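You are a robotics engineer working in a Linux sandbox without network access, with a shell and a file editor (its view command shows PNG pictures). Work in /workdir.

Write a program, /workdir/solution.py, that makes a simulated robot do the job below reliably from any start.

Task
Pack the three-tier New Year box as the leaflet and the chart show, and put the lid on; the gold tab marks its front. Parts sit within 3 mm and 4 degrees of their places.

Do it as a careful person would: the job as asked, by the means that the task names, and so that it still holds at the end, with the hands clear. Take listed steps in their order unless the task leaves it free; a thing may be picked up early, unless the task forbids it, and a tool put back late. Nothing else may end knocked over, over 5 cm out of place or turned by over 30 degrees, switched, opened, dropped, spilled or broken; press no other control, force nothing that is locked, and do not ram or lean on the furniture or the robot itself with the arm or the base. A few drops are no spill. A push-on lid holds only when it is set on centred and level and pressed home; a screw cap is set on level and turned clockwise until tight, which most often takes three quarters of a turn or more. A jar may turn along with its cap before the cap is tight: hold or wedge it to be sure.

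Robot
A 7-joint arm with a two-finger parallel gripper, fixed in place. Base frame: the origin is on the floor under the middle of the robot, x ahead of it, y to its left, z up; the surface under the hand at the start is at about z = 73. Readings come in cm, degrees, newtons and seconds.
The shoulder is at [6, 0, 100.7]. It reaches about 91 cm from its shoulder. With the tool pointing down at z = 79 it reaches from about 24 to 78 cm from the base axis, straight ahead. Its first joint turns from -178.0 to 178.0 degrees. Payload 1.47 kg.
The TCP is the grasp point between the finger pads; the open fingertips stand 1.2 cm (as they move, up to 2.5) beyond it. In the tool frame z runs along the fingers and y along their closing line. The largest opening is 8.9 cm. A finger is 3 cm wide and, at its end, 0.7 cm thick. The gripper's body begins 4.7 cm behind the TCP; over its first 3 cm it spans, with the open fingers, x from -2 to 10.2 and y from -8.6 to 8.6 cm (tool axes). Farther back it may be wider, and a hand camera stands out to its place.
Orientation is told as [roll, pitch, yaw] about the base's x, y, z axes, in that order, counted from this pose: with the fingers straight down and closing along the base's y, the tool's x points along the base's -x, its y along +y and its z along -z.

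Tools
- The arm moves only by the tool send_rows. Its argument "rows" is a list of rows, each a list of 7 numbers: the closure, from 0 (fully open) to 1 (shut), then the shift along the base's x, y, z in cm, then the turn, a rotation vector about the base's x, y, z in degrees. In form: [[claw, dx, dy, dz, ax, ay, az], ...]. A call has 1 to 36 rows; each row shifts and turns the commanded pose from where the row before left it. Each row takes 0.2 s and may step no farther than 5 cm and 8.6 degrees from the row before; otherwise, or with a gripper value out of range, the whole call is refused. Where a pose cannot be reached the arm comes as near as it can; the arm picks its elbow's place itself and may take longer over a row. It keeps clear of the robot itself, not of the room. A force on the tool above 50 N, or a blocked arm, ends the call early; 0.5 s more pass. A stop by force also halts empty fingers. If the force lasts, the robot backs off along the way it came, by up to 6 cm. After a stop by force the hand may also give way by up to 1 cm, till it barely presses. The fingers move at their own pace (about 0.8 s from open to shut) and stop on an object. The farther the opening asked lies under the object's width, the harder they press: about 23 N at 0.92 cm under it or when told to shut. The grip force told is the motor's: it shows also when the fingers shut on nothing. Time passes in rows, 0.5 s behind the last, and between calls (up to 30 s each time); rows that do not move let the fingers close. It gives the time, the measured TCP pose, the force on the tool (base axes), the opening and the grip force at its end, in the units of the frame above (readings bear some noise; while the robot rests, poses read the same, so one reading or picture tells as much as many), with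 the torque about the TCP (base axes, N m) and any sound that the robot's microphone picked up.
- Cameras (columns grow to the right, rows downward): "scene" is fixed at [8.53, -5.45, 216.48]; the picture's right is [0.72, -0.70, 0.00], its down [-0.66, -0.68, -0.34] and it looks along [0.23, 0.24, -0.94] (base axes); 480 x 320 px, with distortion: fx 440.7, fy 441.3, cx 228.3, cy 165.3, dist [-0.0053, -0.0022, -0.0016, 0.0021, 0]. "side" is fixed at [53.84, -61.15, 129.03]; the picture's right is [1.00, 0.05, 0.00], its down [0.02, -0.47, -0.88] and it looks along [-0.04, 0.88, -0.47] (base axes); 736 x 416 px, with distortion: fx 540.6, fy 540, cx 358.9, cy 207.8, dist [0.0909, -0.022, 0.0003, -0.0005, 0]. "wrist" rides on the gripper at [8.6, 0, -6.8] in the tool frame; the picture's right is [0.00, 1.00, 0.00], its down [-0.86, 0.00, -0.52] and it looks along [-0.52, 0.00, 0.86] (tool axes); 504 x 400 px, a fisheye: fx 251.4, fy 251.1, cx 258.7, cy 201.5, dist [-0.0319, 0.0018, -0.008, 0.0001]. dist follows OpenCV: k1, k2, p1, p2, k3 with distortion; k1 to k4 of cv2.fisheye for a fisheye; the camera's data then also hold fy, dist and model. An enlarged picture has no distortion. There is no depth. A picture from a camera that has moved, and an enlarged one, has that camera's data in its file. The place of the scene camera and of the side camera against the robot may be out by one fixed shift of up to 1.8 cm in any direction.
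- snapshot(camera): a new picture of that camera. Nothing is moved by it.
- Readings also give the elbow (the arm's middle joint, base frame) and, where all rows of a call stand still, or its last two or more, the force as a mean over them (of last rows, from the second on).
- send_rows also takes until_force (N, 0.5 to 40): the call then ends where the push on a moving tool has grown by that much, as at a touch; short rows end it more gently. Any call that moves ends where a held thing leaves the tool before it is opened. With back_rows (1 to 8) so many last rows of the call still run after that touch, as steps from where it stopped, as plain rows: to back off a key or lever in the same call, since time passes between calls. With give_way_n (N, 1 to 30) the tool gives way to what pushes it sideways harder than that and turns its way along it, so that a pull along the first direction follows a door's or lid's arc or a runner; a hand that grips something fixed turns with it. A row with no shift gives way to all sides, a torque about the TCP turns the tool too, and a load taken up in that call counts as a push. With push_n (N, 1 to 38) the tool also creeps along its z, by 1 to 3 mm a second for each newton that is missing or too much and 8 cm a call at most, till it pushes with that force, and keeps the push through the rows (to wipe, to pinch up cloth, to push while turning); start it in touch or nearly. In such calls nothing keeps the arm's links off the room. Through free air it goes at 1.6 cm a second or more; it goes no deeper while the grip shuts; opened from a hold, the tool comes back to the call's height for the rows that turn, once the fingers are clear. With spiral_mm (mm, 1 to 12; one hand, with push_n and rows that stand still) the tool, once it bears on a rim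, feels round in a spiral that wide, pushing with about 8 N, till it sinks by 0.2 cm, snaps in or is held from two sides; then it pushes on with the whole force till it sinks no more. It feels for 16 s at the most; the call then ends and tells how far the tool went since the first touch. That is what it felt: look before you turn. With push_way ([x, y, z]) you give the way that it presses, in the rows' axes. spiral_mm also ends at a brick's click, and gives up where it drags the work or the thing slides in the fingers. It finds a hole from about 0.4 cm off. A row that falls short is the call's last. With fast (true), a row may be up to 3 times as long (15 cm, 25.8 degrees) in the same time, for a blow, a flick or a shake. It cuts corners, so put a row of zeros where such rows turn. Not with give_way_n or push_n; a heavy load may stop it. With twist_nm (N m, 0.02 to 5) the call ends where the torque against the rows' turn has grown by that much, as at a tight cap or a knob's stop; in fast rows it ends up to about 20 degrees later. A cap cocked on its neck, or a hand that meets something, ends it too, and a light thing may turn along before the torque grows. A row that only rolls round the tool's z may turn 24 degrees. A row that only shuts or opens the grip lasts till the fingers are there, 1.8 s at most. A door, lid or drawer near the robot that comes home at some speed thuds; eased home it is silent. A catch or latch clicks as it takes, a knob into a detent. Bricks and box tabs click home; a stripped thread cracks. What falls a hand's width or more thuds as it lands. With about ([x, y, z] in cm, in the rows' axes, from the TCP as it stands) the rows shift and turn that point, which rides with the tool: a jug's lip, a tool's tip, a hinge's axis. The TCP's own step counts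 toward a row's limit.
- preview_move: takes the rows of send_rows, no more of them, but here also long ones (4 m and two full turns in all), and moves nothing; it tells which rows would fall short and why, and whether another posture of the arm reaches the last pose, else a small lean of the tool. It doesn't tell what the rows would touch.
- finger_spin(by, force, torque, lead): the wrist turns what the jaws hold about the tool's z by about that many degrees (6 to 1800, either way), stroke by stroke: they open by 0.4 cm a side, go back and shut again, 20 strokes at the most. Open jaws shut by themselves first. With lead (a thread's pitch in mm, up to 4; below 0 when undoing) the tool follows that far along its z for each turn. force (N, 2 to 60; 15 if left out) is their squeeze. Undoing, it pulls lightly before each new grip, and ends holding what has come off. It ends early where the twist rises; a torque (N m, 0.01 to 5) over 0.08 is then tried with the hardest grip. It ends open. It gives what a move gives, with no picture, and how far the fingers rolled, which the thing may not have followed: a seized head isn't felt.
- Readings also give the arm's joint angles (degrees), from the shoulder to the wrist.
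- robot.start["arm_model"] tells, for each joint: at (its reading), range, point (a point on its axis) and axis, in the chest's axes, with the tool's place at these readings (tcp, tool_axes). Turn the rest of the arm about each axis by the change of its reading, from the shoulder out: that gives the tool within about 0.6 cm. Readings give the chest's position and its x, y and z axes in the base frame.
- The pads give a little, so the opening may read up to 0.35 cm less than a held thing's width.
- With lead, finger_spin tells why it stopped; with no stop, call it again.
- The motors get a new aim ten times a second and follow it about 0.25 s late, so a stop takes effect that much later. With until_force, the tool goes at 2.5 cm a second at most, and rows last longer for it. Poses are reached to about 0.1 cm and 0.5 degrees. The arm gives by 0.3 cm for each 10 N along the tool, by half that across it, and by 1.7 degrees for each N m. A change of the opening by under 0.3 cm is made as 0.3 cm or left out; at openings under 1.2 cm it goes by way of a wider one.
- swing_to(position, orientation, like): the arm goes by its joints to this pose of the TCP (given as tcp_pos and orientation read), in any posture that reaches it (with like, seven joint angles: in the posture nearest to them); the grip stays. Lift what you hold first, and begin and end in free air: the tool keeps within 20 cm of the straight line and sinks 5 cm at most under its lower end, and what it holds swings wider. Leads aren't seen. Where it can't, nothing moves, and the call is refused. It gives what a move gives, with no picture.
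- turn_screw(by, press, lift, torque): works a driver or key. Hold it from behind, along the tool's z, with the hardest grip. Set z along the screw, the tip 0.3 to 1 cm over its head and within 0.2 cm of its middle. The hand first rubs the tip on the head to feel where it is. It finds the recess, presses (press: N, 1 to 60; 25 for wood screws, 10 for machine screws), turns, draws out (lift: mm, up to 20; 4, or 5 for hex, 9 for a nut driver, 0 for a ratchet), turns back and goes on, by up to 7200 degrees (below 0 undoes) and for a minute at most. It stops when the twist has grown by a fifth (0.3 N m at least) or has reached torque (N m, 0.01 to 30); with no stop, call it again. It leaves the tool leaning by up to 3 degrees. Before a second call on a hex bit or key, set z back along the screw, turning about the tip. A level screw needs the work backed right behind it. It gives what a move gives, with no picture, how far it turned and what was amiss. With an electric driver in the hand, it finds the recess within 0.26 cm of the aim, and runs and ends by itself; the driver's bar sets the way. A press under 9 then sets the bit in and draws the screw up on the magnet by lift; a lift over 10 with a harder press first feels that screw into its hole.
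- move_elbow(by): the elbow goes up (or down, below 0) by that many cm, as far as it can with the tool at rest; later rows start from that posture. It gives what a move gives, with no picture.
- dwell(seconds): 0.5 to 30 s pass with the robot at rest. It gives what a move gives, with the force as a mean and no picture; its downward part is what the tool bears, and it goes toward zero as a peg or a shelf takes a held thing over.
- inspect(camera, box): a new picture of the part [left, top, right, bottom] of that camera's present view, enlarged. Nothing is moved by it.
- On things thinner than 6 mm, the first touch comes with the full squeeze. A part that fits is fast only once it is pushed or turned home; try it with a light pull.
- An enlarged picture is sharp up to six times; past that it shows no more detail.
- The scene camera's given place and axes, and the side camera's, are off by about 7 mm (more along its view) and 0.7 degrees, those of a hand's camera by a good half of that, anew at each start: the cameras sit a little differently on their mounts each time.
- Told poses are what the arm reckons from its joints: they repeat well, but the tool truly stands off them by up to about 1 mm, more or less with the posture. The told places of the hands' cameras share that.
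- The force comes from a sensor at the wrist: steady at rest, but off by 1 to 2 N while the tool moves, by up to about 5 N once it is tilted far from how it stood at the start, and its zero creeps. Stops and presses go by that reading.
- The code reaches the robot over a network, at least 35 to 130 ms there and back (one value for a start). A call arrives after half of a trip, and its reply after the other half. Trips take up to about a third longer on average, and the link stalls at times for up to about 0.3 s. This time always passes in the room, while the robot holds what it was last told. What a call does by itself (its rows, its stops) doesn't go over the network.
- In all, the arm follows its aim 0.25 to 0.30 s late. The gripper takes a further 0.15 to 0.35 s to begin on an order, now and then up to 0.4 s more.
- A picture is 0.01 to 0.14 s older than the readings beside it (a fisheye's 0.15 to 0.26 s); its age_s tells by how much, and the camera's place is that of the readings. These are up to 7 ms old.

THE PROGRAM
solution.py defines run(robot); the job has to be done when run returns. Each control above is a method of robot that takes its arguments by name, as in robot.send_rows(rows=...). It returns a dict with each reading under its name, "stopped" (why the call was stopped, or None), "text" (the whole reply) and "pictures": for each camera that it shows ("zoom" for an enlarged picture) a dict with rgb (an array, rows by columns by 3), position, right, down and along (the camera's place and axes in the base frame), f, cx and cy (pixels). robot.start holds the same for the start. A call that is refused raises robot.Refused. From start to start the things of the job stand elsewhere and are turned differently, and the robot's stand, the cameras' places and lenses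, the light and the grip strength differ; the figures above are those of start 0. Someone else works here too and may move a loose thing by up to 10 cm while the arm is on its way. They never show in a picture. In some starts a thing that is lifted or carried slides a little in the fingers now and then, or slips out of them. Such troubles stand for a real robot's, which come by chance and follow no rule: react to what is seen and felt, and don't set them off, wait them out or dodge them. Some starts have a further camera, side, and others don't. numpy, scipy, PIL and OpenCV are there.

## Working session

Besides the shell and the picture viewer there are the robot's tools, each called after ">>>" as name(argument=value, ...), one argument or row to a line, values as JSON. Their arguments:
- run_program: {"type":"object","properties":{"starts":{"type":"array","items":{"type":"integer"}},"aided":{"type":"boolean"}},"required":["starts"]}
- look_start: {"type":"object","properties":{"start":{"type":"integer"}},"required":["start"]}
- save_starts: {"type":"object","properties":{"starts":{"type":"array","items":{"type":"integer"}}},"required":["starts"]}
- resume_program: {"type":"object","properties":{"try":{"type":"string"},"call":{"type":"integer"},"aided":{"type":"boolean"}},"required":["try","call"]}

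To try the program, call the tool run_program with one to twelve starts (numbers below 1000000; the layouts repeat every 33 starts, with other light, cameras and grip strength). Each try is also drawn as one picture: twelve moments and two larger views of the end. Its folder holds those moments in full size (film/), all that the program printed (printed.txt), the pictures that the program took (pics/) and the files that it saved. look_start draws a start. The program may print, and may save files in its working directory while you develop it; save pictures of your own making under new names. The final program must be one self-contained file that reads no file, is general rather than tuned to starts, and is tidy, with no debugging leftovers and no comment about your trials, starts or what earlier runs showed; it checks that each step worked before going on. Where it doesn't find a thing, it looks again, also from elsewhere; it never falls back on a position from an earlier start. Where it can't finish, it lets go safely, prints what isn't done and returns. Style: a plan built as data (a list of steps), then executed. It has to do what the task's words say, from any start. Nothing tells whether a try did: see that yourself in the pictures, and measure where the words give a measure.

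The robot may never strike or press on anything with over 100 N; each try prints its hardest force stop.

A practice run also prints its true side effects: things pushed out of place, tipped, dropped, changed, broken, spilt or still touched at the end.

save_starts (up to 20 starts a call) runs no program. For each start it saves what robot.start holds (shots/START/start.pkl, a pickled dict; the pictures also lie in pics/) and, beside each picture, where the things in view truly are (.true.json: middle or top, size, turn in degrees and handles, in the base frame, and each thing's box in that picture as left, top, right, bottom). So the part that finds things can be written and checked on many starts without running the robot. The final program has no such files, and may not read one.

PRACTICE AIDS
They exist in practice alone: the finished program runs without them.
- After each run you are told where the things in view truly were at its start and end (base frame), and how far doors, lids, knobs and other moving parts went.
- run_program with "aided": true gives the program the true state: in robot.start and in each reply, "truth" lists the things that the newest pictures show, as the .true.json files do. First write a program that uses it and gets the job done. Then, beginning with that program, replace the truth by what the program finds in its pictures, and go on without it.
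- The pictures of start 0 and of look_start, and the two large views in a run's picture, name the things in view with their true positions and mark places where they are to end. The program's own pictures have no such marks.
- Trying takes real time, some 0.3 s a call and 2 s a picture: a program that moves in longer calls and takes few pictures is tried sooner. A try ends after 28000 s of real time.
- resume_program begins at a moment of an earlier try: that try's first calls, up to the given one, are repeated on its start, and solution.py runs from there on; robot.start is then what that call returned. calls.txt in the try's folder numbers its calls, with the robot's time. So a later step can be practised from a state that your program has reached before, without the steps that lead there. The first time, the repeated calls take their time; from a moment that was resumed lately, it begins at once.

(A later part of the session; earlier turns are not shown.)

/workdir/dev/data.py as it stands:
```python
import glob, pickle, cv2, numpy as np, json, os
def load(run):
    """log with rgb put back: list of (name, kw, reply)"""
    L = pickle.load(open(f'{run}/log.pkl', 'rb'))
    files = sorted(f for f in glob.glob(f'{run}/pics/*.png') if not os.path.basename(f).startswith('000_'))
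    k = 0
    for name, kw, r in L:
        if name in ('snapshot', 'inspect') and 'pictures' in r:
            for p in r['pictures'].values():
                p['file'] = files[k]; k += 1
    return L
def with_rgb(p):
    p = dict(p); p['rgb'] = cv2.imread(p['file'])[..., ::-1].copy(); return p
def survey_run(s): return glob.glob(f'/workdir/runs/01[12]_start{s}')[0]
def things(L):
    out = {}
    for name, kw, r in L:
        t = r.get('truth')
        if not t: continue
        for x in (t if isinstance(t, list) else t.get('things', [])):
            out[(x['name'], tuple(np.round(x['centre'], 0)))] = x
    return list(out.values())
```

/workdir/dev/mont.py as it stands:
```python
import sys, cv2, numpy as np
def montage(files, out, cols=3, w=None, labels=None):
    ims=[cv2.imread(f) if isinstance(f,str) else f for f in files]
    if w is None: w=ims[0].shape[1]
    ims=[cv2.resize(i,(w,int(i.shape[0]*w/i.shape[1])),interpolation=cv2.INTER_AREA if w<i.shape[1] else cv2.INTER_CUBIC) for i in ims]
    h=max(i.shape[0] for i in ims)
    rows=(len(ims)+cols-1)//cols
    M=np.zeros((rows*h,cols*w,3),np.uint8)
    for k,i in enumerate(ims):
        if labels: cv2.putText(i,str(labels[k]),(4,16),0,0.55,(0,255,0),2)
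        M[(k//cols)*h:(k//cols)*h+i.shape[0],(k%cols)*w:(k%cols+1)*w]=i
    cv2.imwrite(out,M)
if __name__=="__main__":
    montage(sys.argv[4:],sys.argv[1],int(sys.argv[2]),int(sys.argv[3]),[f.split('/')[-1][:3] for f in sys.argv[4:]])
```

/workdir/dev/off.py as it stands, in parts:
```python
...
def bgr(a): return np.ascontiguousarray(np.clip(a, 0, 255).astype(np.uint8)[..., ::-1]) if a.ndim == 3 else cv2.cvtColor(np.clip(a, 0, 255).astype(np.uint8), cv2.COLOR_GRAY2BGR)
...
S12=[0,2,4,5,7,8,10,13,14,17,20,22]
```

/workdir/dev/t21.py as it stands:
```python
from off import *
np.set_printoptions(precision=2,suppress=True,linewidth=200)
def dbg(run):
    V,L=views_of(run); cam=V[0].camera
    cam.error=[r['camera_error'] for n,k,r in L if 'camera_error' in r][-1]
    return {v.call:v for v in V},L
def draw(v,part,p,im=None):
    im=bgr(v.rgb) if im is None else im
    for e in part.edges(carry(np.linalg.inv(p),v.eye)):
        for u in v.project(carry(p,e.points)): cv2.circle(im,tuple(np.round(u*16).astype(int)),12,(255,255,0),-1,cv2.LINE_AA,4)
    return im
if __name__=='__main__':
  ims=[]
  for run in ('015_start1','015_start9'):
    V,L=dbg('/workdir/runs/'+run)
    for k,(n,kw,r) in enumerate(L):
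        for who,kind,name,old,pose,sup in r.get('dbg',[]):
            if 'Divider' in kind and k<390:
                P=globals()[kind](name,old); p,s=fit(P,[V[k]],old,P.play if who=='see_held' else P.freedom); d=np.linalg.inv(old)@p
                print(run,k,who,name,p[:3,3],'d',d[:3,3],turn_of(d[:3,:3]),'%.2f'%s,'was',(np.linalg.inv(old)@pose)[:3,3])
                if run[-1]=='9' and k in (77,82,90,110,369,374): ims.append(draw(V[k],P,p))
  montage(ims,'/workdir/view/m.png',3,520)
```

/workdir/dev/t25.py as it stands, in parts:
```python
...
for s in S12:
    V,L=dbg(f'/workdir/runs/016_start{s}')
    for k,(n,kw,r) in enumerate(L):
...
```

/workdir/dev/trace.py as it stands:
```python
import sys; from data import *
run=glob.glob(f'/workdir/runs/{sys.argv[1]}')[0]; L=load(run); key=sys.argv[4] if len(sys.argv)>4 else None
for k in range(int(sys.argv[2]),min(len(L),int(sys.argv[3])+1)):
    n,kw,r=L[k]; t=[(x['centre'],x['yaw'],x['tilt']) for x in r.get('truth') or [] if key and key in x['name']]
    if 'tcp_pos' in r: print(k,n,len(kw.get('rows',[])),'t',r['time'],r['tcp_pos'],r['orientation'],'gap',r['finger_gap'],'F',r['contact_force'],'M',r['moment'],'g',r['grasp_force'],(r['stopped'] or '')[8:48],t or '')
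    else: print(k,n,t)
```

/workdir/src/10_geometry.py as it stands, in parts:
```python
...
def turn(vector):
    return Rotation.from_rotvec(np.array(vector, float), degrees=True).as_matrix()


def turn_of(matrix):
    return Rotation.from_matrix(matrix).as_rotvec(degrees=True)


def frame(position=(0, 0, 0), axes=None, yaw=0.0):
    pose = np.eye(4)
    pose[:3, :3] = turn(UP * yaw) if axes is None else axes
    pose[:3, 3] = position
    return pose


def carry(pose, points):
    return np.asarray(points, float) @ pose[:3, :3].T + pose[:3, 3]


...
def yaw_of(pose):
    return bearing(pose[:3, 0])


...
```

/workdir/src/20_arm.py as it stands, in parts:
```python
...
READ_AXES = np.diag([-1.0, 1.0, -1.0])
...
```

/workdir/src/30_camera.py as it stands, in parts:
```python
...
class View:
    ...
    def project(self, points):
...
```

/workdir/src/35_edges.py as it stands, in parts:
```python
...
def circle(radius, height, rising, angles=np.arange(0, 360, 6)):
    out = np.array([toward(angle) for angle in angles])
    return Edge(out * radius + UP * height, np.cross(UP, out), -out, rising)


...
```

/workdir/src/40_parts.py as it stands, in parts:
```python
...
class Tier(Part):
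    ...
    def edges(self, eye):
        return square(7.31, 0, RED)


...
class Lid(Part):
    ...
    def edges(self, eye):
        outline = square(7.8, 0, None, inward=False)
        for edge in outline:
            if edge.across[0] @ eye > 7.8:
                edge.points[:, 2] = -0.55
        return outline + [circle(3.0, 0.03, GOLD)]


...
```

```bash
cd /workdir/dev; python3 trace.py 016_start14 399 407 short; python3 trace.py 016_start14 201 206 kelp; python3 trace.py 016_start4 386 409 divider | cut -c1-330; python3 - <<'EOF'
from data import *
L=load('/workdir/runs/016_start14')
print(L[403][2]['text']); print(L[403][1]['rows'][:22])
EOF
```

```text
399 send_rows 4 t 833.7 [29.13, 38.35, 83.35] [-0.2, 0.0, 93.0] gap 1.39 F [0.1, 0.1, 0.5] M [-0.02, 0.0, -0.01] g 0.0  [([29.3, 37.3, 75.6], -87.0, 180)]
400 send_rows 16 t 837.5 [29.25, 38.38, 78.57] [0.3, -0.2, 93.6] gap 1.39 F [0.0, 0.1, 0.3] M [-0.02, -0.01, 0.0] g 0.0  [([29.3, 37.3, 75.6], -87.0, 180)]
401 send_rows 1 t 838.9 [29.25, 38.38, 78.57] [0.3, -0.2, 93.6] gap 0.41 F [0.1, 0.0, 0.4] M [-0.01, 0.0, 0.0] g 19.6  [([29.3, 37.3, 75.6], -86.0, 180)]
402 send_rows 7 t 841.0 [29.21, 38.39, 83.08] [0.3, -0.2, 93.5] gap 0.41 F [-0.1, 0.0, 0.2] M [-0.01, -0.02, -0.01] g 19.6  [([29.2, 37.3, 80.1], -86.0, 180)]
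403 send_rows 27 t 845.7 [47.22, 8.5, 97.51] [0.0, 0.2, 154.7] gap 0.0 F [-0.1, 0.4, 0.4] M [-0.07, -0.03, -0.01] g 17.6 in row 21: the held thing left the tool; [([46.5, 13.7, 74.8], -33.0, 178)]
404 send_rows 1 t 846.7 [47.21, 8.46, 97.48] [0.1, 0.2, 154.6] gap 0.61 F [-0.2, 0.0, 0.3] M [-0.01, -0.05, -0.01] g 0.1  [([46.5, 13.6, 74.8], -33.0, 178)]
405 send_rows 4 t 848.2 [47.2, 8.45, 100.1] [0.1, 0.2, 154.6] gap 0.61 F [0.1, 0.1, 0.4] M [-0.01, 0.0, -0.02] g 0.0  [([46.5, 13.6, 74.8], -33.0, 180)]
406 send_rows 17 t 852.2 [27.7, 34.69, 107.98] [-0.1, 25.8, -122.2] gap 0.61 F [0.1, 0.1, 0.4] M [-0.03, 0.02, 0.0] g 0.1  [([46.5, 13.6, 74.8], -33.0, 180)]
407 snapshot [([46.5, 13.6, 74.8], -33.0, 180)]
201 send_rows 17 t 411.6 [44.52, -36.07, 77.3] [0.2, 0.2, 135.0] gap 7.05 F [0.5, 0.1, 0.1] M [-0.01, 0.07, 0.0] g 0.0  [([44.6, -36.1, 75.8], 36.0, 0)]
202 send_rows 1 t 414.0 [44.53, -36.07, 77.32] [0.2, 0.2, 135.0] gap 4.52 F [0.4, -0.1, 0.5] M [0.01, 0.05, 0.0] g 21.0  [([44.6, -36.1, 75.9], 35.0, 0)]
203 send_rows 7 t 416.0 [44.51, -36.01, 81.87] [0.2, 0.2, 135.0] gap 4.52 F [0.3, -0.1, -0.5] M [0.0, 0.04, 0.0] g 21.0  [([44.6, -36.1, 80.4], 35.0, 0)]
204 send_rows 15 t 417.8 [45.76, -26.14, 85.82] [0.5, 0.3, 132.7] gap 3.92 F [-0.1, -0.3, 0.4] M [0.05, -0.01, 0.0] g 0.0 in row 6: the held thing left the tool;  [([44.9, -32.4, 75.8], 29.0, 0)]
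205 send_rows 1 t 418.6 [45.79, -26.12, 85.82] [0.5, 0.2, 132.7] gap 4.52 F [0.1, -0.3, 0.3] M [0.04, 0.01, 0.0] g 0.1  [([44.9, -32.4, 75.8], 29.0, 0)]
206 send_rows 5 t 420.3 [45.74, -26.08, 89.46] [0.5, 0.3, 132.7] gap 4.52 F [0.2, 0.0, 0.2] M [-0.01, 0.03, -0.01] g 0.0  [([44.9, -32.4, 75.8], 29.0, 0)]
386 send_rows 13 t 731.6 [37.88, 40.66, 80.26] [0.3, 0.0, -88.2] gap 0.39 F [-0.3, 0.3, -0.2] M [-0.01, -0.02, 0.02] g 19.1 in row 6: the force on the tool changed  [([55.4, 5.7, 76.9], -88.0, 0), ([55.3, 5.7, 82.1], -89.0, 0), ([43.8, 43.2, 75.6], -88.0, 0), ([55.5, 5.7, 76.9], -178.0, 180), ([37.8, 42.7, 76.8], -88.0, 171), ([
387 send_rows 1 t 732.8 [37.89, 40.66, 80.26] [0.3, 0.1, -88.2] gap 1.59 F [-0.2, 0.4, -0.1] M [-0.05, -0.04, 0.0] g 0.1  [([55.4, 5.7, 76.9], -88.0, 0), ([55.3, 5.7, 82.1], -89.0, 0), ([43.8, 43.2, 75.6], -88.0, 0), ([55.5, 5.7, 76.9], -178.0, 180), ([37.9, 42.1, 75.6], -88.0, 180), ([34.8, 43.1, 75.6], -88.0, 180)]
388 send_rows 4 t 734.2 [37.84, 40.64, 82.39] [0.3, 0.1, -88.2] gap 1.59 F [-0.2, 0.2, -0.3] M [-0.04, -0.05, 0.0] g 0.0  [([55.4, 5.7, 76.9], -88.0, 0), ([55.3, 5.7, 82.1], -89.0, 0), ([43.8, 43.2, 75.6], -88.0, 0), ([55.5, 5.7, 76.9], -178.0, 180), ([37.9, 42.1, 75.6], -88.0, 180), ([34.8, 43.1, 75.6], -88.0, 180)]
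389 send_rows 3 t 735.4 [37.94, 40.59, 85.01] [0.3, 0.1, -88.2] gap 1.59 F [-0.7, 0.5, -0.8] M [-0.07, -0.12, 0.0] g 0.1  [([55.4, 5.7, 76.9], -88.0, 0), ([55.3, 5.7, 82.1], -89.0, 0), ([43.8, 43.2, 75.6], -88.0, 0), ([55.5, 5.7, 76.9], -178.0, 180), ([37.9, 42.1, 75.6], -88.0, 180), ([34.8, 43.1, 75.6], -88.0, 180)]
390 inspect [([55.4, 5.7, 76.9], -88.0, 0), ([55.3, 5.7, 82.1], -89.0, 0), ([43.8, 43.2, 75.6], -88.0, 0), ([55.5, 5.7, 76.9], -178.0, 180), ([37.9, 42.1, 75.6], -88.0, 180), ([34.8, 43.1, 75.6], -88.0, 180)]
391 send_rows 18 t 739.9 [37.83, 40.93, 79.63] [-0.1, -0.5, -89.2] gap 1.59 F [-0.2, 0.8, -0.3] M [-0.13, -0.05, 0.01] g 0.0  [([55.4, 5.7, 76.9], -88.0, 0), ([55.3, 5.7, 82.1], -89.0, 0), ([43.8, 43.2, 75.6], -88.0, 0), ([55.5, 5.7, 76.9], -178.0, 180), ([37.9, 42.1, 75.6], -88.0, 180), ([34.8, 43.1, 75.6], -88.0, 180)]
392 send_rows 1 t 741.3 [37.83, 40.93, 79.68] [-0.1, -0.5, -89.2] gap 0.0 F [-0.4, 0.8, 0.6] M [-0.08, -0.07, 0.0] g 14.8  [([55.4, 5.7, 76.9], -88.0, 0), ([55.3, 5.7, 82.1], -89.0, 0), ([43.8, 43.2, 75.6], -88.0, 0), ([55.5, 5.7, 76.9], -178.0, 180), ([37.9, 42.1, 75.6], -89.0, 180), ([34.8, 43.1, 75.6], -88.0, 180)]
393 send_rows 1 t 742.8 [37.83, 40.92, 79.7] [-0.1, -0.5, -89.2] gap 0.51 F [-0.7, 0.1, -0.1] M [-0.02, -0.12, 0.0] g 0.0  [([55.4, 5.7, 76.9], -88.0, 0), ([55.3, 5.7, 82.1], -89.0, 0), ([43.8, 43.2, 75.6], -88.0, 0), ([55.5, 5.7, 76.9], -178.0, 180), ([37.9, 42.1, 75.6], -89.0, 180), ([34.8, 43.1, 75.6], -88.0, 180)]
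394 send_rows 11 t 745.6 [37.81, 40.92, 88.68] [-0.1, -0.5, -89.2] gap 0.51 F [-0.1, 0.6, -0.3] M [-0.1, -0.02, 0.01] g 0.1  [([55.4, 5.7, 76.9], -88.0, 0), ([55.3, 5.7, 82.1], -89.0, 0), ([43.8, 43.2, 75.6], -88.0, 0), ([55.5, 5.7, 76.9], -178.0, 180), ([37.9, 42.1, 75.6], -89.0, 180), ([34.8, 43.1, 75.6], -88.0, 180)]
395 send_rows 4 t 747.0 [37.87, 40.95, 84.67] [-0.2, 0.0, -88.7] gap 1.53 F [-0.2, 0.2, -0.6] M [-0.03, -0.04, 0.01] g 0.0  [([55.4, 5.7, 76.9], -88.0, 0), ([55.3, 5.7, 82.1], -89.0, 0), ([43.8, 43.2, 75.6], -88.0, 0), ([55.5, 5.7, 76.9], -178.0, 180), ([37.9, 42.1, 75.6], -89.0, 180), ([34.8, 43.1, 75.6], -88.0, 180)]
396 inspect [([55.4, 5.7, 76.9], -88.0, 0), ([55.3, 5.7, 82.1], -89.0, 0), ([43.8, 43.2, 75.6], -88.0, 0), ([55.5, 5.7, 76.9], -178.0, 180), ([37.9, 42.1, 75.6], -89.0, 180), ([34.8, 43.1, 75.6], -88.0, 180)]
397 send_rows 17 t 751.1 [37.9, 40.91, 79.75] [-0.2, 0.0, -89.2] gap 1.53 F [-0.7, 0.0, 0.2] M [0.0, -0.12, 0.01] g 0.1  [([55.4, 5.7, 76.9], -88.0, 0), ([55.3, 5.7, 82.1], -89.0, 0), ([43.8, 43.2, 75.6], -88.0, 0), ([55.5, 5.7, 76.9], -178.0, 180), ([37.9, 42.1, 75.6], -89.0, 180), ([34.8, 43.1, 75.6], -88.0, 180)]
398 send_rows 1 t 752.3 [37.9, 40.9, 79.75] [-0.2, 0.0, -89.2] gap 0.0 F [-0.6, 0.1, -0.1] M [-0.03, -0.1, 0.01] g 16.3  [([55.4, 5.7, 76.9], -88.0, 0), ([55.3, 5.7, 82.1], -89.0, 0), ([43.8, 43.2, 75.6], -88.0, 0), ([55.5, 5.7, 76.9], -178.0, 180), ([37.9, 42.1, 75.6], -89.0, 180), ([34.8, 43.1, 75.6], -88.0, 180)]
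399 send_rows 1 t 753.5 [37.9, 40.9, 79.75] [-0.2, 0.0, -89.2] gap 0.6 F [-0.8, 0.2, -0.1] M [-0.03, -0.13, 0.01] g 0.0  [([55.4, 5.7, 76.9], -88.0, 0), ([55.3, 5.7, 82.1], -89.0, 0), ([43.8, 43.2, 75.6], -88.0, 0), ([55.5, 5.7, 76.9], -178.0, 180), ([37.9, 42.1, 75.6], -89.0, 180), ([34.8, 43.1, 75.6], -88.0, 180)]
400 send_rows 10 t 756.1 [37.87, 40.92, 88.76] [-0.1, 0.1, -89.3] gap 0.6 F [-0.6, 0.2, -0.7] M [-0.03, -0.1, 0.0] g 0.0  [([55.4, 5.7, 76.9], -88.0, 0), ([55.3, 5.7, 82.1], -89.0, 0), ([43.8, 43.2, 75.6], -88.0, 0), ([55.5, 5.7, 76.9], -178.0, 180), ([37.9, 42.1, 75.6], -89.0, 180), ([34.8, 43.1, 75.6], -88.0, 180)]
401 send_rows 4 t 757.5 [37.84, 40.94, 84.65] [-0.1, 0.1, -89.3] gap 1.47 F [-0.1, 0.2, -0.5] M [-0.03, -0.03, 0.0] g 0.1  [([55.4, 5.7, 76.9], -88.0, 0), ([55.3, 5.7, 82.1], -89.0, 0), ([43.8, 43.2, 75.6], -88.0, 0), ([55.5, 5.7, 76.9], -178.0, 180), ([37.9, 42.1, 75.6], -89.0, 180), ([34.8, 43.1, 75.6], -88.0, 180)]
402 inspect [([55.4, 5.7, 76.9], -88.0, 0), ([55.3, 5.7, 82.1], -89.0, 0), ([43.8, 43.2, 75.6], -88.0, 0), ([55.5, 5.7, 76.9], -178.0, 180), ([37.9, 42.1, 75.6], -89.0, 180), ([34.8, 43.1, 75.6], -88.0, 180)]
403 send_rows 17 t 761.7 [37.89, 40.91, 79.58] [-0.1, 0.1, -89.3] gap 1.47 F [-0.4, 0.0, -0.4] M [-0.01, -0.07, 0.0] g 0.0  [([55.4, 5.7, 76.9], -88.0, 0), ([55.3, 5.7, 82.1], -89.0, 0), ([43.8, 43.2, 75.6], -88.0, 0), ([55.5, 5.7, 76.9], -178.0, 180), ([37.9, 42.1, 75.6], -89.0, 180), ([34.8, 43.1, 75.6], -88.0, 180)]
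404 send_rows 1 t 763.1 [37.88, 40.92, 79.58] [-0.1, -0.4, -89.3] gap 0.39 F [-0.5, 0.1, -0.7] M [-0.02, -0.09, 0.01] g 18.8  [([55.4, 5.7, 76.9], -88.0, 0), ([55.3, 5.7, 82.1], -89.0, 0), ([43.8, 43.2, 75.6], -89.0, 0), ([55.5, 5.7, 76.9], -178.0, 180), ([37.9, 42.1, 75.6], -89.0, 179), ([34.8, 43.1, 75.6], -88.0, 180)]
405 send_rows 7 t 765.1 [37.86, 40.94, 84.07] [-0.1, -0.4, -89.3] gap 0.39 F [-0.6, 0.2, -0.3] M [-0.04, -0.1, 0.0] g 18.0  [([55.4, 5.7, 76.9], -88.0, 0), ([55.3, 5.7, 82.1], -89.0, 0), ([43.8, 43.2, 75.6], -89.0, 0), ([55.5, 5.7, 76.9], -178.0, 180), ([37.8, 42.1, 80.1], -89.0, 179), ([34.8, 43.1, 75.6], -88.0, 180)]
406 send_rows 21 t 769.8 [53.18, 5.47, 90.91] [0.2, -0.1, -179.3] gap 0.0 F [-0.4, 0.2, -0.4] M [-0.03, -0.07, 0.01] g 17.2 in row 21: the held thing left the tool; [([55.4, 5.7, 76.9], -88.0, 0), ([55.4, 5.7, 82.1], -89.0, 1), ([43.8, 43.2, 75.6], -89.0, 0), ([55.5, 5.7, 76.9], -178.0, 180), ([54.8, 8.5, 84.2], 177.0, 89), ([34
407 send_rows 1 t 771.0 [53.18, 5.49, 90.93] [0.3, 0.0, -179.3] gap 0.6 F [-0.5, 0.4, -0.3] M [-0.07, -0.08, 0.01] g 0.2  [([55.4, 5.7, 76.9], -88.0, 0), ([55.4, 5.7, 82.1], -89.0, 1), ([43.8, 43.2, 75.6], -89.0, 0), ([55.5, 5.7, 76.9], -178.0, 180), ([54.8, 8.5, 84.2], 177.0, 89), ([34.8, 43.1, 75.6], -88.0, 180)]
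408 send_rows 4 t 772.4 [53.17, 5.47, 93.49] [0.3, 0.0, -179.3] gap 0.6 F [0.1, 0.5, -0.4] M [-0.07, 0.0, 0.0] g 0.1  [([55.4, 5.7, 76.9], -88.0, 0), ([55.4, 5.7, 82.1], -89.0, 1), ([43.8, 43.2, 75.6], -89.0, 0), ([55.5, 5.7, 76.9], -178.0, 180), ([54.8, 8.5, 84.2], 177.0, 89), ([34.8, 43.1, 75.6], -88.0, 180)]
409 send_rows 15 t 776.0 [36.0, 40.73, 107.96] [-0.1, 25.7, -126.5] gap 0.6 F [-0.2, 0.5, -0.8] M [-0.04, -0.08, -0.04] g 0.0  [([55.4, 5.7, 76.9], -88.0, 0), ([55.4, 5.7, 82.1], -89.0, 1), ([43.8, 43.2, 75.6], -89.0, 0), ([55.5, 5.7, 76.9], -178.0, 180), ([54.8, 8.5, 84.2], 177.0, 89), ([34.8, 43.1, 75.6], -88.0, 180)]
time: 845.7
tcp_pos: [47.22, 8.5, 97.51]
orientation: [0.0, 0.2, 154.7]
contact_force: [-0.1, 0.4, 0.4]
moment: [-0.07, -0.03, -0.01]
finger_gap: 0.0
grasp_force: 17.6
joint angles: [22.7, -9.7, -10.4, 125.9, -2.1, 63.5, 38.7]
elbow: [6.5, -0.8, 130.5]
joints allow a turn about the tool's z of: [140.0, -220.0]
chest position: [0.01, 0.01, 100.7]
chest axes: [[1.0, 0.0, 0.0], [0.0, 1.0, -0.0001], [0.0, 0.0001, 1.0]]
heard: thud
stopped in row 21: the held thing left the tool; the commanded pose is now the measured one
[[1.0, 0.0, 0.0, 1.8014596558324882, 0.0, 0.0, 0.0], [1.0, 0.0, 0.0, 1.801459655832474, 0.0, 0.0, 0.0], [1.0, 0.0, 0.0, 1.801459655832474, 0.0, 0.0, 0.0], [1.0, 0.0, 0.0, 1.8014596558324882, 0.0, 0.0, 0.0], [1.0, 0.0, 0.0, 1.8014596558324882, 0.0, 0.0, 0.0], [1.0, 0.0, 0.0, 1.801459655832474, 0.0, 0.0, 0.0], [1.0, 0.0, 0.0, 1.801459655832474, 0.0, 0.0, 0.0], [1.0, 0.0, 0.0, 1.8014596558324882, 0.0, 0.0, 0.0], [1.0, 1.0983566142622259, -2.513179770885742, 0.0, 0.01530160859805058, -0.054846972834824884, 5.855719135301821], [1.0, 1.2011375216942177, -2.3782097253435595, 0.0, 0.008275873600725549, -0.050773810210098934, 5.648889349074508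], [1.0, 1.9294151215616537, -1.5612114939355308, 0.0, 0.0015747080557980868, -0.046126142857313694, 5.441082074168192], [1.0, 1.9412208405807547, -1.7761796681951658, 0.0, -0.004702703414553238, -0.040879011665704255, 5.2379212532938375], [1.0, 1.9208696805999708, -1.99850268273741, 0.0, -0.010445207016685058, -0.03502395933796477, 5.046288694502445], [1.0, 1.8633622607069853, -2.220159204500529, 0.0, -0.015533975213795412, -0.028574370553282435, 4.874031926443434], [1.0, 1.7656684347530316, -2.4311949283792913, 0.0, -0.019849237225639124, -0.02156987774920104, 4.729407388777509], [1.0, 1.6276495290768054, -2.6205217210968534, 0.0, -0.023279134385728307, -0.014078653189782114, 4.620276980724463], [1.0, 1.4526635221787885, -2.7771724344461823, 0.0, -0.025729712364681568, -0.00619649057611179, 4.553160351341245], [1.0, 1.2475997094998235, -2.8918061414361684, 0.0, -0.02713444272859989, 0.001957923849655237, 4.532326005198108], [1.0, 1.0222213838755252, -2.958113412350981, 0.0, -0.02746139833202991, 0.010251290000676308, 4.5591396507531465], [1.0, 0.7879125816084738, -2.9737417220848616, 0.0, -0.02671651100369352, 0.018546300296405888, 4.631846601629472], [1.0, 0.5561320900810927, -2.9404876090005088, 0.0, -0.02494219946806752, 0.026712674858412503, 4.745850553074874], [1.0, 0.33696942138399777, -2.863737239568423, 0.0, -0.022211774071390075, 0.03463663512101442, 4.8944091737871505]]
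```

```bash
cd /workdir/dev; python3 - <<'EOF'
from data import *; from mont import montage
L=load('/workdir/runs/016_start14'); M=load('/workdir/runs/016_start4')
f=lambda L,k:list(L[k][2]['pictures'].values())[0]['file']
ks=[k for k in range(404,440) if L[k][0]=='snapshot']; print(ks)
ms=[k for k in range(340,415) if M[k][0] in('snapshot','inspect')]; print(ms)
montage([f(L,k) for k in ks[:1]+ks[3:6]]+[f(M,k) for k in ms]+sorted(glob.glob('/workdir/runs/016_start14/film/*'))[-2:],'/workdir/view/m.png',4,480)
EOF
```

```text
[407, 409, 411, 413, 415, 417, 419, 421, 423, 425, 427, 429, 431, 433, 435, 437, 439]
[342, 390, 396, 402, 410, 412, 414]
```

View /workdir/view/m.png

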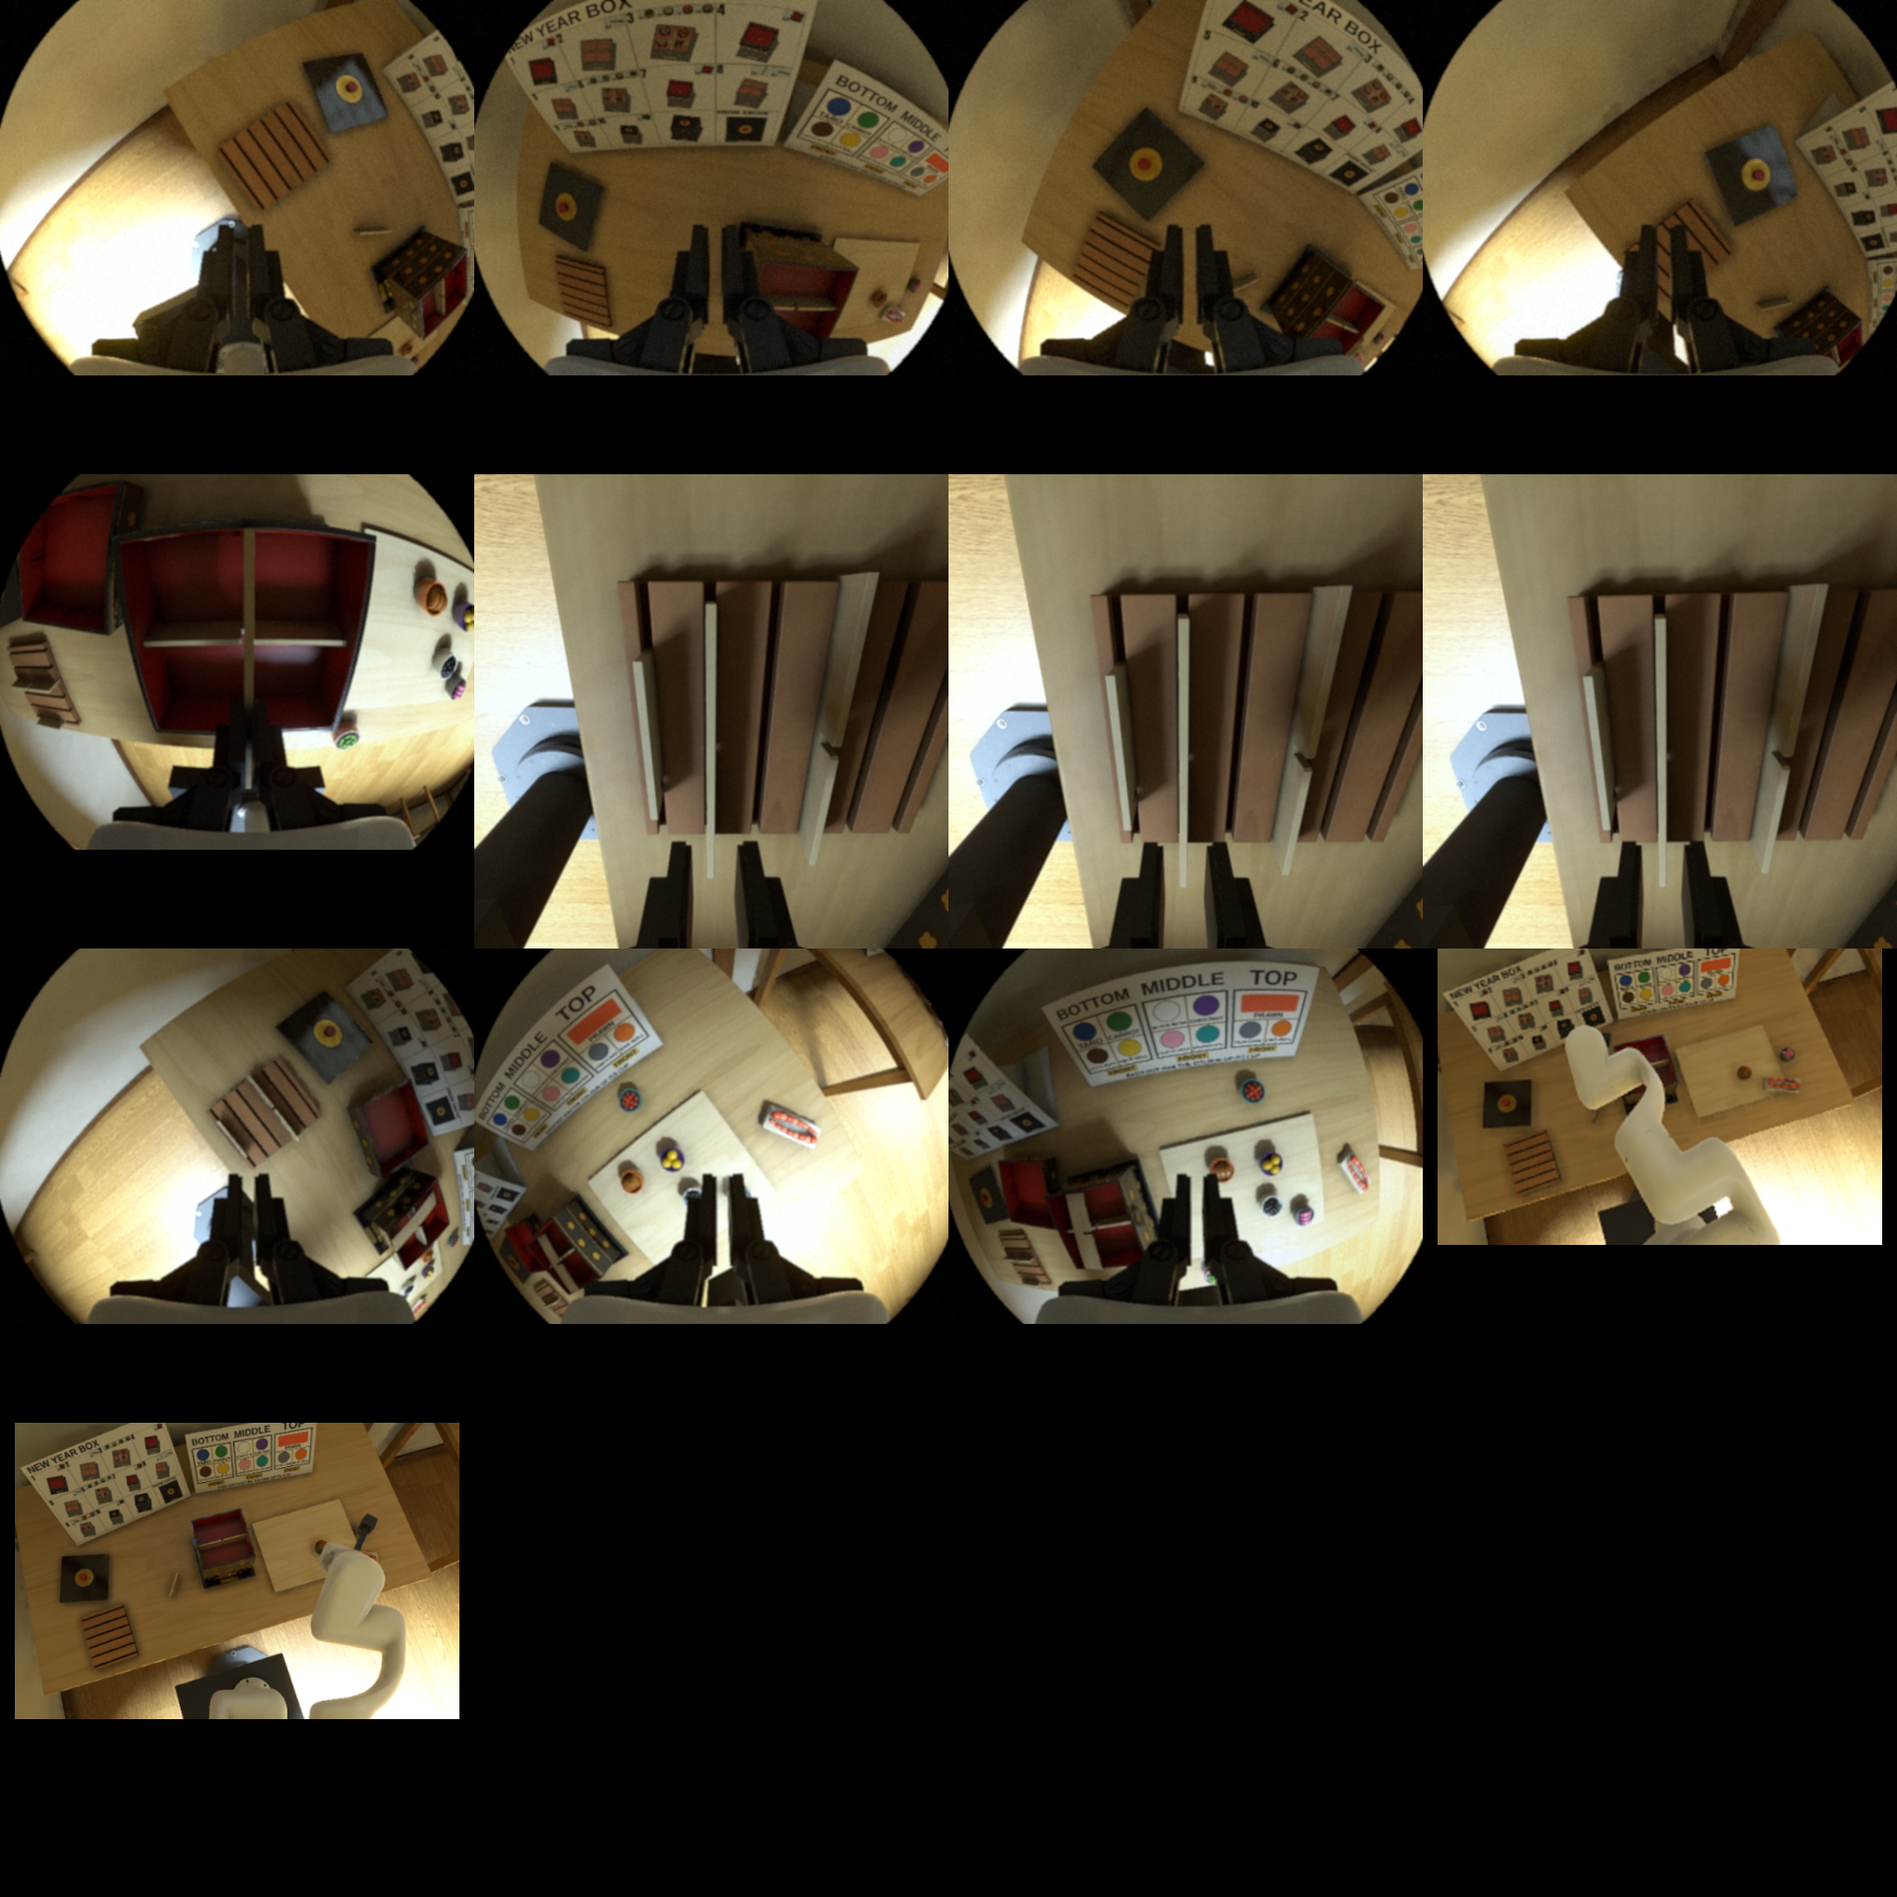

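```bash
cd /workdir/dev; cat > t27.py <<'EOF'
from off import *
np.set_printoptions(precision=3,suppress=True,linewidth=200)
def pose_of(r): return frame(r['tcp_pos'],Rotation.from_euler('xyz',r['orientation'],degrees=True).as_matrix()@READ_AXES)
L=load('/workdir/runs/'+sys.argv[1]); cmd=pose_of(L[0][2]); out=[]
for k,(n,kw,r) in enumerate(L):
    if n=='swing_to' and 'tcp_pos' in r: cmd=frame(kw['position'],Rotation.from_euler('xyz',kw['orientation'],degrees=True).as_matrix()@READ_AXES)
    if n!='send_rows': continue
    m=pose_of(r); rows=np.array(kw['rows']); st=r['stopped']
    N=len(rows) if not st else int(st.split('row ')[1].split(':')[0])
    for row in rows[:N]: cmd=frame(cmd[:3,3]+row[1:4],turn(row[4:])@cmd[:3,:3])
    if st: cmd[2,3]=m[2,3]
    if st and 'measured one' in st: cmd=m.copy()
    e=np.r_[m[:3,3]-cmd[:3,3],turn_of(m[:3,:3]@cmd[:3,:3].T)]
    if int(sys.argv[2])<=k<=int(sys.argv[3]): print(k,len(rows),'move',rows[:N,1:4].sum(0).round(1),e[:3].round(2),e[3:].round(1),'STOP' if st else '')
EOF
python3 t27.py 016_start13 60 160
```

```text
61 7 move [ 0.8 12.5 -0.1] [ 0.04  0.03 -0.04] [ 0.  -0.1  0.1] 
63 8 move [  9.3 -13.    0. ] [ 0.06 -0.03  0.03] [0.3 0.1 0.1] 
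65 10 move [-5.9 23.3 -0.1] [ 0.01  0.03 -0.03] [-0.2  0.   0.1] 
67 4 move [-0.2 -2.9  0.1] [ 0.04 -0.03 -0.02] [-0.1 -0.   0. ] 
69 7 move [  5.  -11.5  -0. ] [ 0.03 -0.04  0.02] [ 0.1 -0.1 -0. ] 
71 5 move [-1.6  6.5 -0. ] [0.05 0.02 0.03] [ 0.3 -0.1 -0. ] 
73 12 move [-18.4  27.7  -0. ] [ 0.01 -0.01  0.  ] [-0.1 -0.1  0. ] 
75 10 move [-12.8 -20.5   0. ] [ 0.1  -0.   -0.04] [ 0.1  0.1 -0. ] 
77 7 move [  8.3 -11.8   0. ] [0.04 0.   0.01] [ 0.1  0.  -0.1] 
79 11 move [ 20.1 -19.1  -0. ] [ 0.09 -0.08 -0.05] [-0.  -0.3 -0.2] 
81 29 move [-47.4  68.7 -24.5] [ 0.16 -0.06 -0.09] [-0.2  0.  -0.2] 
83 16 move [ 0.  -0.  -4.9] [ 0.1  -0.09 -0.15] [-0.1  0.1 -0.1] 
84 1 move [0. 0. 0.] [ 0.1  -0.09 -0.14] [-0.1  0.1 -0.1] 
85 7 move [0.  0.  4.5] [ 0.08 -0.06 -0.05] [-0.1  0.1 -0.2] 
86 28 move [ 31.2 -22.2   2.7] [ 0.21 -0.21 -0.16] [ 0.2  0.1 -0.2] 
88 2 move [-0.2  0.1  0.1] [ 0.19 -0.2  -0.07] [-0.1 -0.3 -0.1] 
89 36 move [ 0.  -0.  -6.3] [ 0.21 -0.16  0.  ] [-0.1 -0.2  0.1] STOP
90 10 move [ 0.   0.  -0.5] [ 0.23 -0.14  0.  ] [-0.2 -0.1  0.1] STOP
91 1 move [0. 0. 0.] [ 0.22 -0.15  0.  ] [-0.1 -0.2  0.1] 
92 5 move [0.  0.  3.8] [ 0.2  -0.16  0.01] [-0.1 -0.2  0.1] 
93 5 move [-1.2  1.   5.5] [ 0.22 -0.14 -0.02] [ 0.  -0.2  0.1] 
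96 26 move [-35.9  14.4  -5.5] [ 0.24 -0.06  0.03] [-0.2  0.2 -0.2] 
98 17 move [-0.  -0.  -4.9] [ 0.27 -0.07  0.03] [-0.3  0.2  0. ] 
99 1 move [0. 0. 0.] [ 0.27 -0.07  0.03] [-0.3  0.2  0. ] 
100 7 move [0.  0.  4.5] [ 0.26 -0.08  0.03] [-0.3  0.2  0. ] 
101 20 move [ 36.7 -18.    2.8] [ 0.31 -0.04 -0.  ] [ 0.2 -0.1  0. ] 
103 2 move [-0.1  0.  -0. ] [ 0.28 -0.04  0.01] [-0.  -0.1  0. ] 
104 36 move [ 0.   0.  -1.8] [0.28 0.02 0.  ] [0.3 0.  0. ] STOP
105 2 move [0.  0.  0.5] [ 0.27 -0.04 -0.02] [0.3 0.1 0. ] 
106 33 move [-0.  0. -1.] [ 0.33 -0.01  0.  ] [0.2 0.  0. ] STOP
107 2 move [0.  0.  0.5] [ 0.24 -0.05  0.02] [0.  0.1 0. ] 
108 33 move [ 0.1 -0.1 -1. ] [ 0.35 -0.01  0.  ] [ 0.1 -0.1  0.1] STOP
109 2 move [0.  0.  0.5] [ 0.32 -0.06  0.06] [0.1 0.  0.1] 
110 3 move [0.  0.  0.5] [ 0.32 -0.06  0.03] [0.1 0.  0.1] 
111 2 move [-0.1  0.1  0. ] [ 0.33 -0.03 -0.  ] [ 0.1 -0.1  0.1] 
113 2 move [-0.  -0.1  0. ] [ 0.31 -0.04 -0.04] [ 0.1 -0.3  0.3] 
114 35 move [ 0.   0.  -6.4] [ 0.32 -0.03  0.  ] [-0.1 -0.  -0. ] STOP
115 10 move [ 0.   0.  -0.5] [0.34 0.   0.  ] [-0.1 -0.  -0. ] STOP
116 1 move [0. 0. 0.] [ 0.26 -0.04  0.01] [-0.1 -0.  -0. ] 
117 5 move [0.  0.  3.7] [0.26 0.   0.03] [-0.1 -0.  -0. ] 
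118 5 move [-0.5 -0.6  5.5] [ 0.34 -0.07  0.  ] [ 0.   0.2 -0. ] 
121 26 move [ 19.8 -43.7  -1.4] [ 0.25 -0.04  0.  ] [-0.2 -0.4 -0.2] 
123 2 move [0. 0. 0.] [ 0.25 -0.03  0.01] [-0.2 -0.4 -0.2] 
125 10 move [ 12.4  -1.4 -21.5] [-0.05 -0.05 -0.02] [-0.  -0.1 -0.1] 
127 19 move [ 0.1 -0.   4.4] [-0.03  0.    0.03] [-0.  -0.2 -0.1] 
129 18 move [-0.  -0.1 -4. ] [-0.01  0.06 -0.  ] [ 0.1 -0.1 -0.1] 
131 3 move [-0.1 -0.  -2.1] [-0.01  0.08 -0.01] [ 0.1  0.2 -0.2] 
133 1 move [0. 0. 0.] [-0.02  0.08  0.  ] [ 0.1  0.2 -0.2] 
134 4 move [0.  0.  2.6] [-0.01  0.04  0.02] [-0.   0.1 -0.2] 
135 9 move [-2.9  0.6 23.5] [-0.06  0.01  0.01] [ 0.1 -0.1  0. ] 
137 2 move [0.3 0.1 0. ] [0.04 0.08 0.01] [ 0.3 -0.2  0.1] 
139 18 move [  2.4  -0.7 -20.5] [-0.06  0.01  0.04] [0.  0.1 0. ] 
141 18 move [ 0.1  0.1 -4. ] [-0.02 -0.03  0.15] [ 0.   0.1 -0.2] 
143 18 move [0.1 0.1 4.2] [0.12 0.03 0.23] [0.1 0.1 0.1] 
145 17 move [-0.1 -0.1 -4.1] [0.1  0.12 0.24] [-0.1  0.1  0.3] 
147 6 move [-0.1 -0.1 -2. ] [0.13 0.1  0.17] [-0.1  0.2  0.1] 
149 17 move [-0.1  0.  -5.1] [0.1  0.12 0.19] [ 0.1  0.3 -0.1] 
150 1 move [0. 0. 0.] [0.09 0.11 0.19] [ 0.1  0.3 -0.1] 
151 7 move [0.  0.  4.5] [0.04 0.12 0.14] [ 0.1  0.3 -0. ] 
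152 17 move [-11.3  21.7  -0.4] [0.06 0.1  0.16] [0.1 0.1 0.1] 
153 28 move [-0.   0.  -4.1] [0.12 0.11 0.  ] [ 0.2 -0.1 -0.1] STOP
154 1 move [0. 0. 0.] [0.12 0.11 0.  ] [ 0.2 -0.1 -0.1] 
155 5 move [0.  0.  3.4] [0.07 0.11 0.02] [ 0.2 -0.1 -0.1] 
156 20 move [0.1 0.  7.6] [0.18 0.14 0.1 ] [-0.1  0.1  0.2] 
158 19 move [-0.1 -0.  -4.1] [ 0.07  0.15 -0.04] [0.1 0.2 0.1] 
160 3 move [ 0.1 -0.  -1.8] [ 0.14  0.13 -0.01] [-0.2  0.1  0.2] 
```

```bash
cd /workdir/dev; python3 - <<'EOF'
from t21 import *
import re,collections
c=collections.Counter(); ims=[]; Z=[]
for s in S12:
    L=load(f'/workdir/runs/016_start{s}')
    for k,(n,kw,r) in enumerate(L):
        if r.get('stopped'): c[re.sub(r'[\d.]+','#',r['stopped'])]+=1
        for who,kind,name,old,pose,sup in r.get('dbg',[]):
            if who=='see_box': d=np.linalg.inv(old)@pose; Z.append((abs(d[2,3]),d[2,3],sup,s,k,np.hypot(*d[:2,3]),yaw_of(d)))
for k,v in c.items(): print(v,k)
Z.sort(reverse=True); print(np.array(Z)[:10,1:]); print('z mean/sd',np.mean([z[1] for z in Z]),np.std([z[1] for z in Z]))
for _,dz,sup,s,k,_,_ in Z[:4]:
    V,L=dbg(f'/workdir/runs/016_start{s}')
    who,kind,name,old,pose,sup=[d for d in L[k][2]['dbg'] if d[0]=='see_box'][0]
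    im=cv2.resize(bgr(V[k].rgb),None,fx=2,fy=2,interpolation=cv2.INTER_CUBIC)
    for e in Tier('').edges(None):
        for u in V[k].project(carry(pose,e.points))[::2]: cv2.circle(im,tuple(np.round((u*2+0.5)*16).astype(int)),16,(255,255,0),-1,cv2.LINE_AA,4)
    ims.append(im)
montage(ims,'/workdir/view/m.png',2,900)
EOF
```

```text
423 stopped in row #: the force on the tool changed by as much as was asked; the commanded pose now lies on the row's line, as far along as the tool got
3 stopped in row #: the held thing left the tool; the commanded pose is now the measured one
[[  0.33   0.9    2.   315.     0.16  -0.1 ]
 [ -0.24   0.99   5.   120.     0.11   0.02]
 [ -0.14   0.96   2.   333.     0.03  -0.37]
 [ -0.13   0.99  20.   466.     0.14   0.02]
 [ -0.13   1.    17.   326.     0.03   0.14]
 [ -0.12   0.98  13.   406.     0.06   0.14]
 [ -0.12   0.98  22.   317.     0.08   0.14]
 [ -0.12   1.    10.   321.     0.04  -0.05]
 [ -0.11   0.98  13.   184.     0.07   0.07]
 [ -0.1    0.98  17.   152.     0.06   0.06]]
z mean/sd 0.004215381287741317 0.04681612212373429
```

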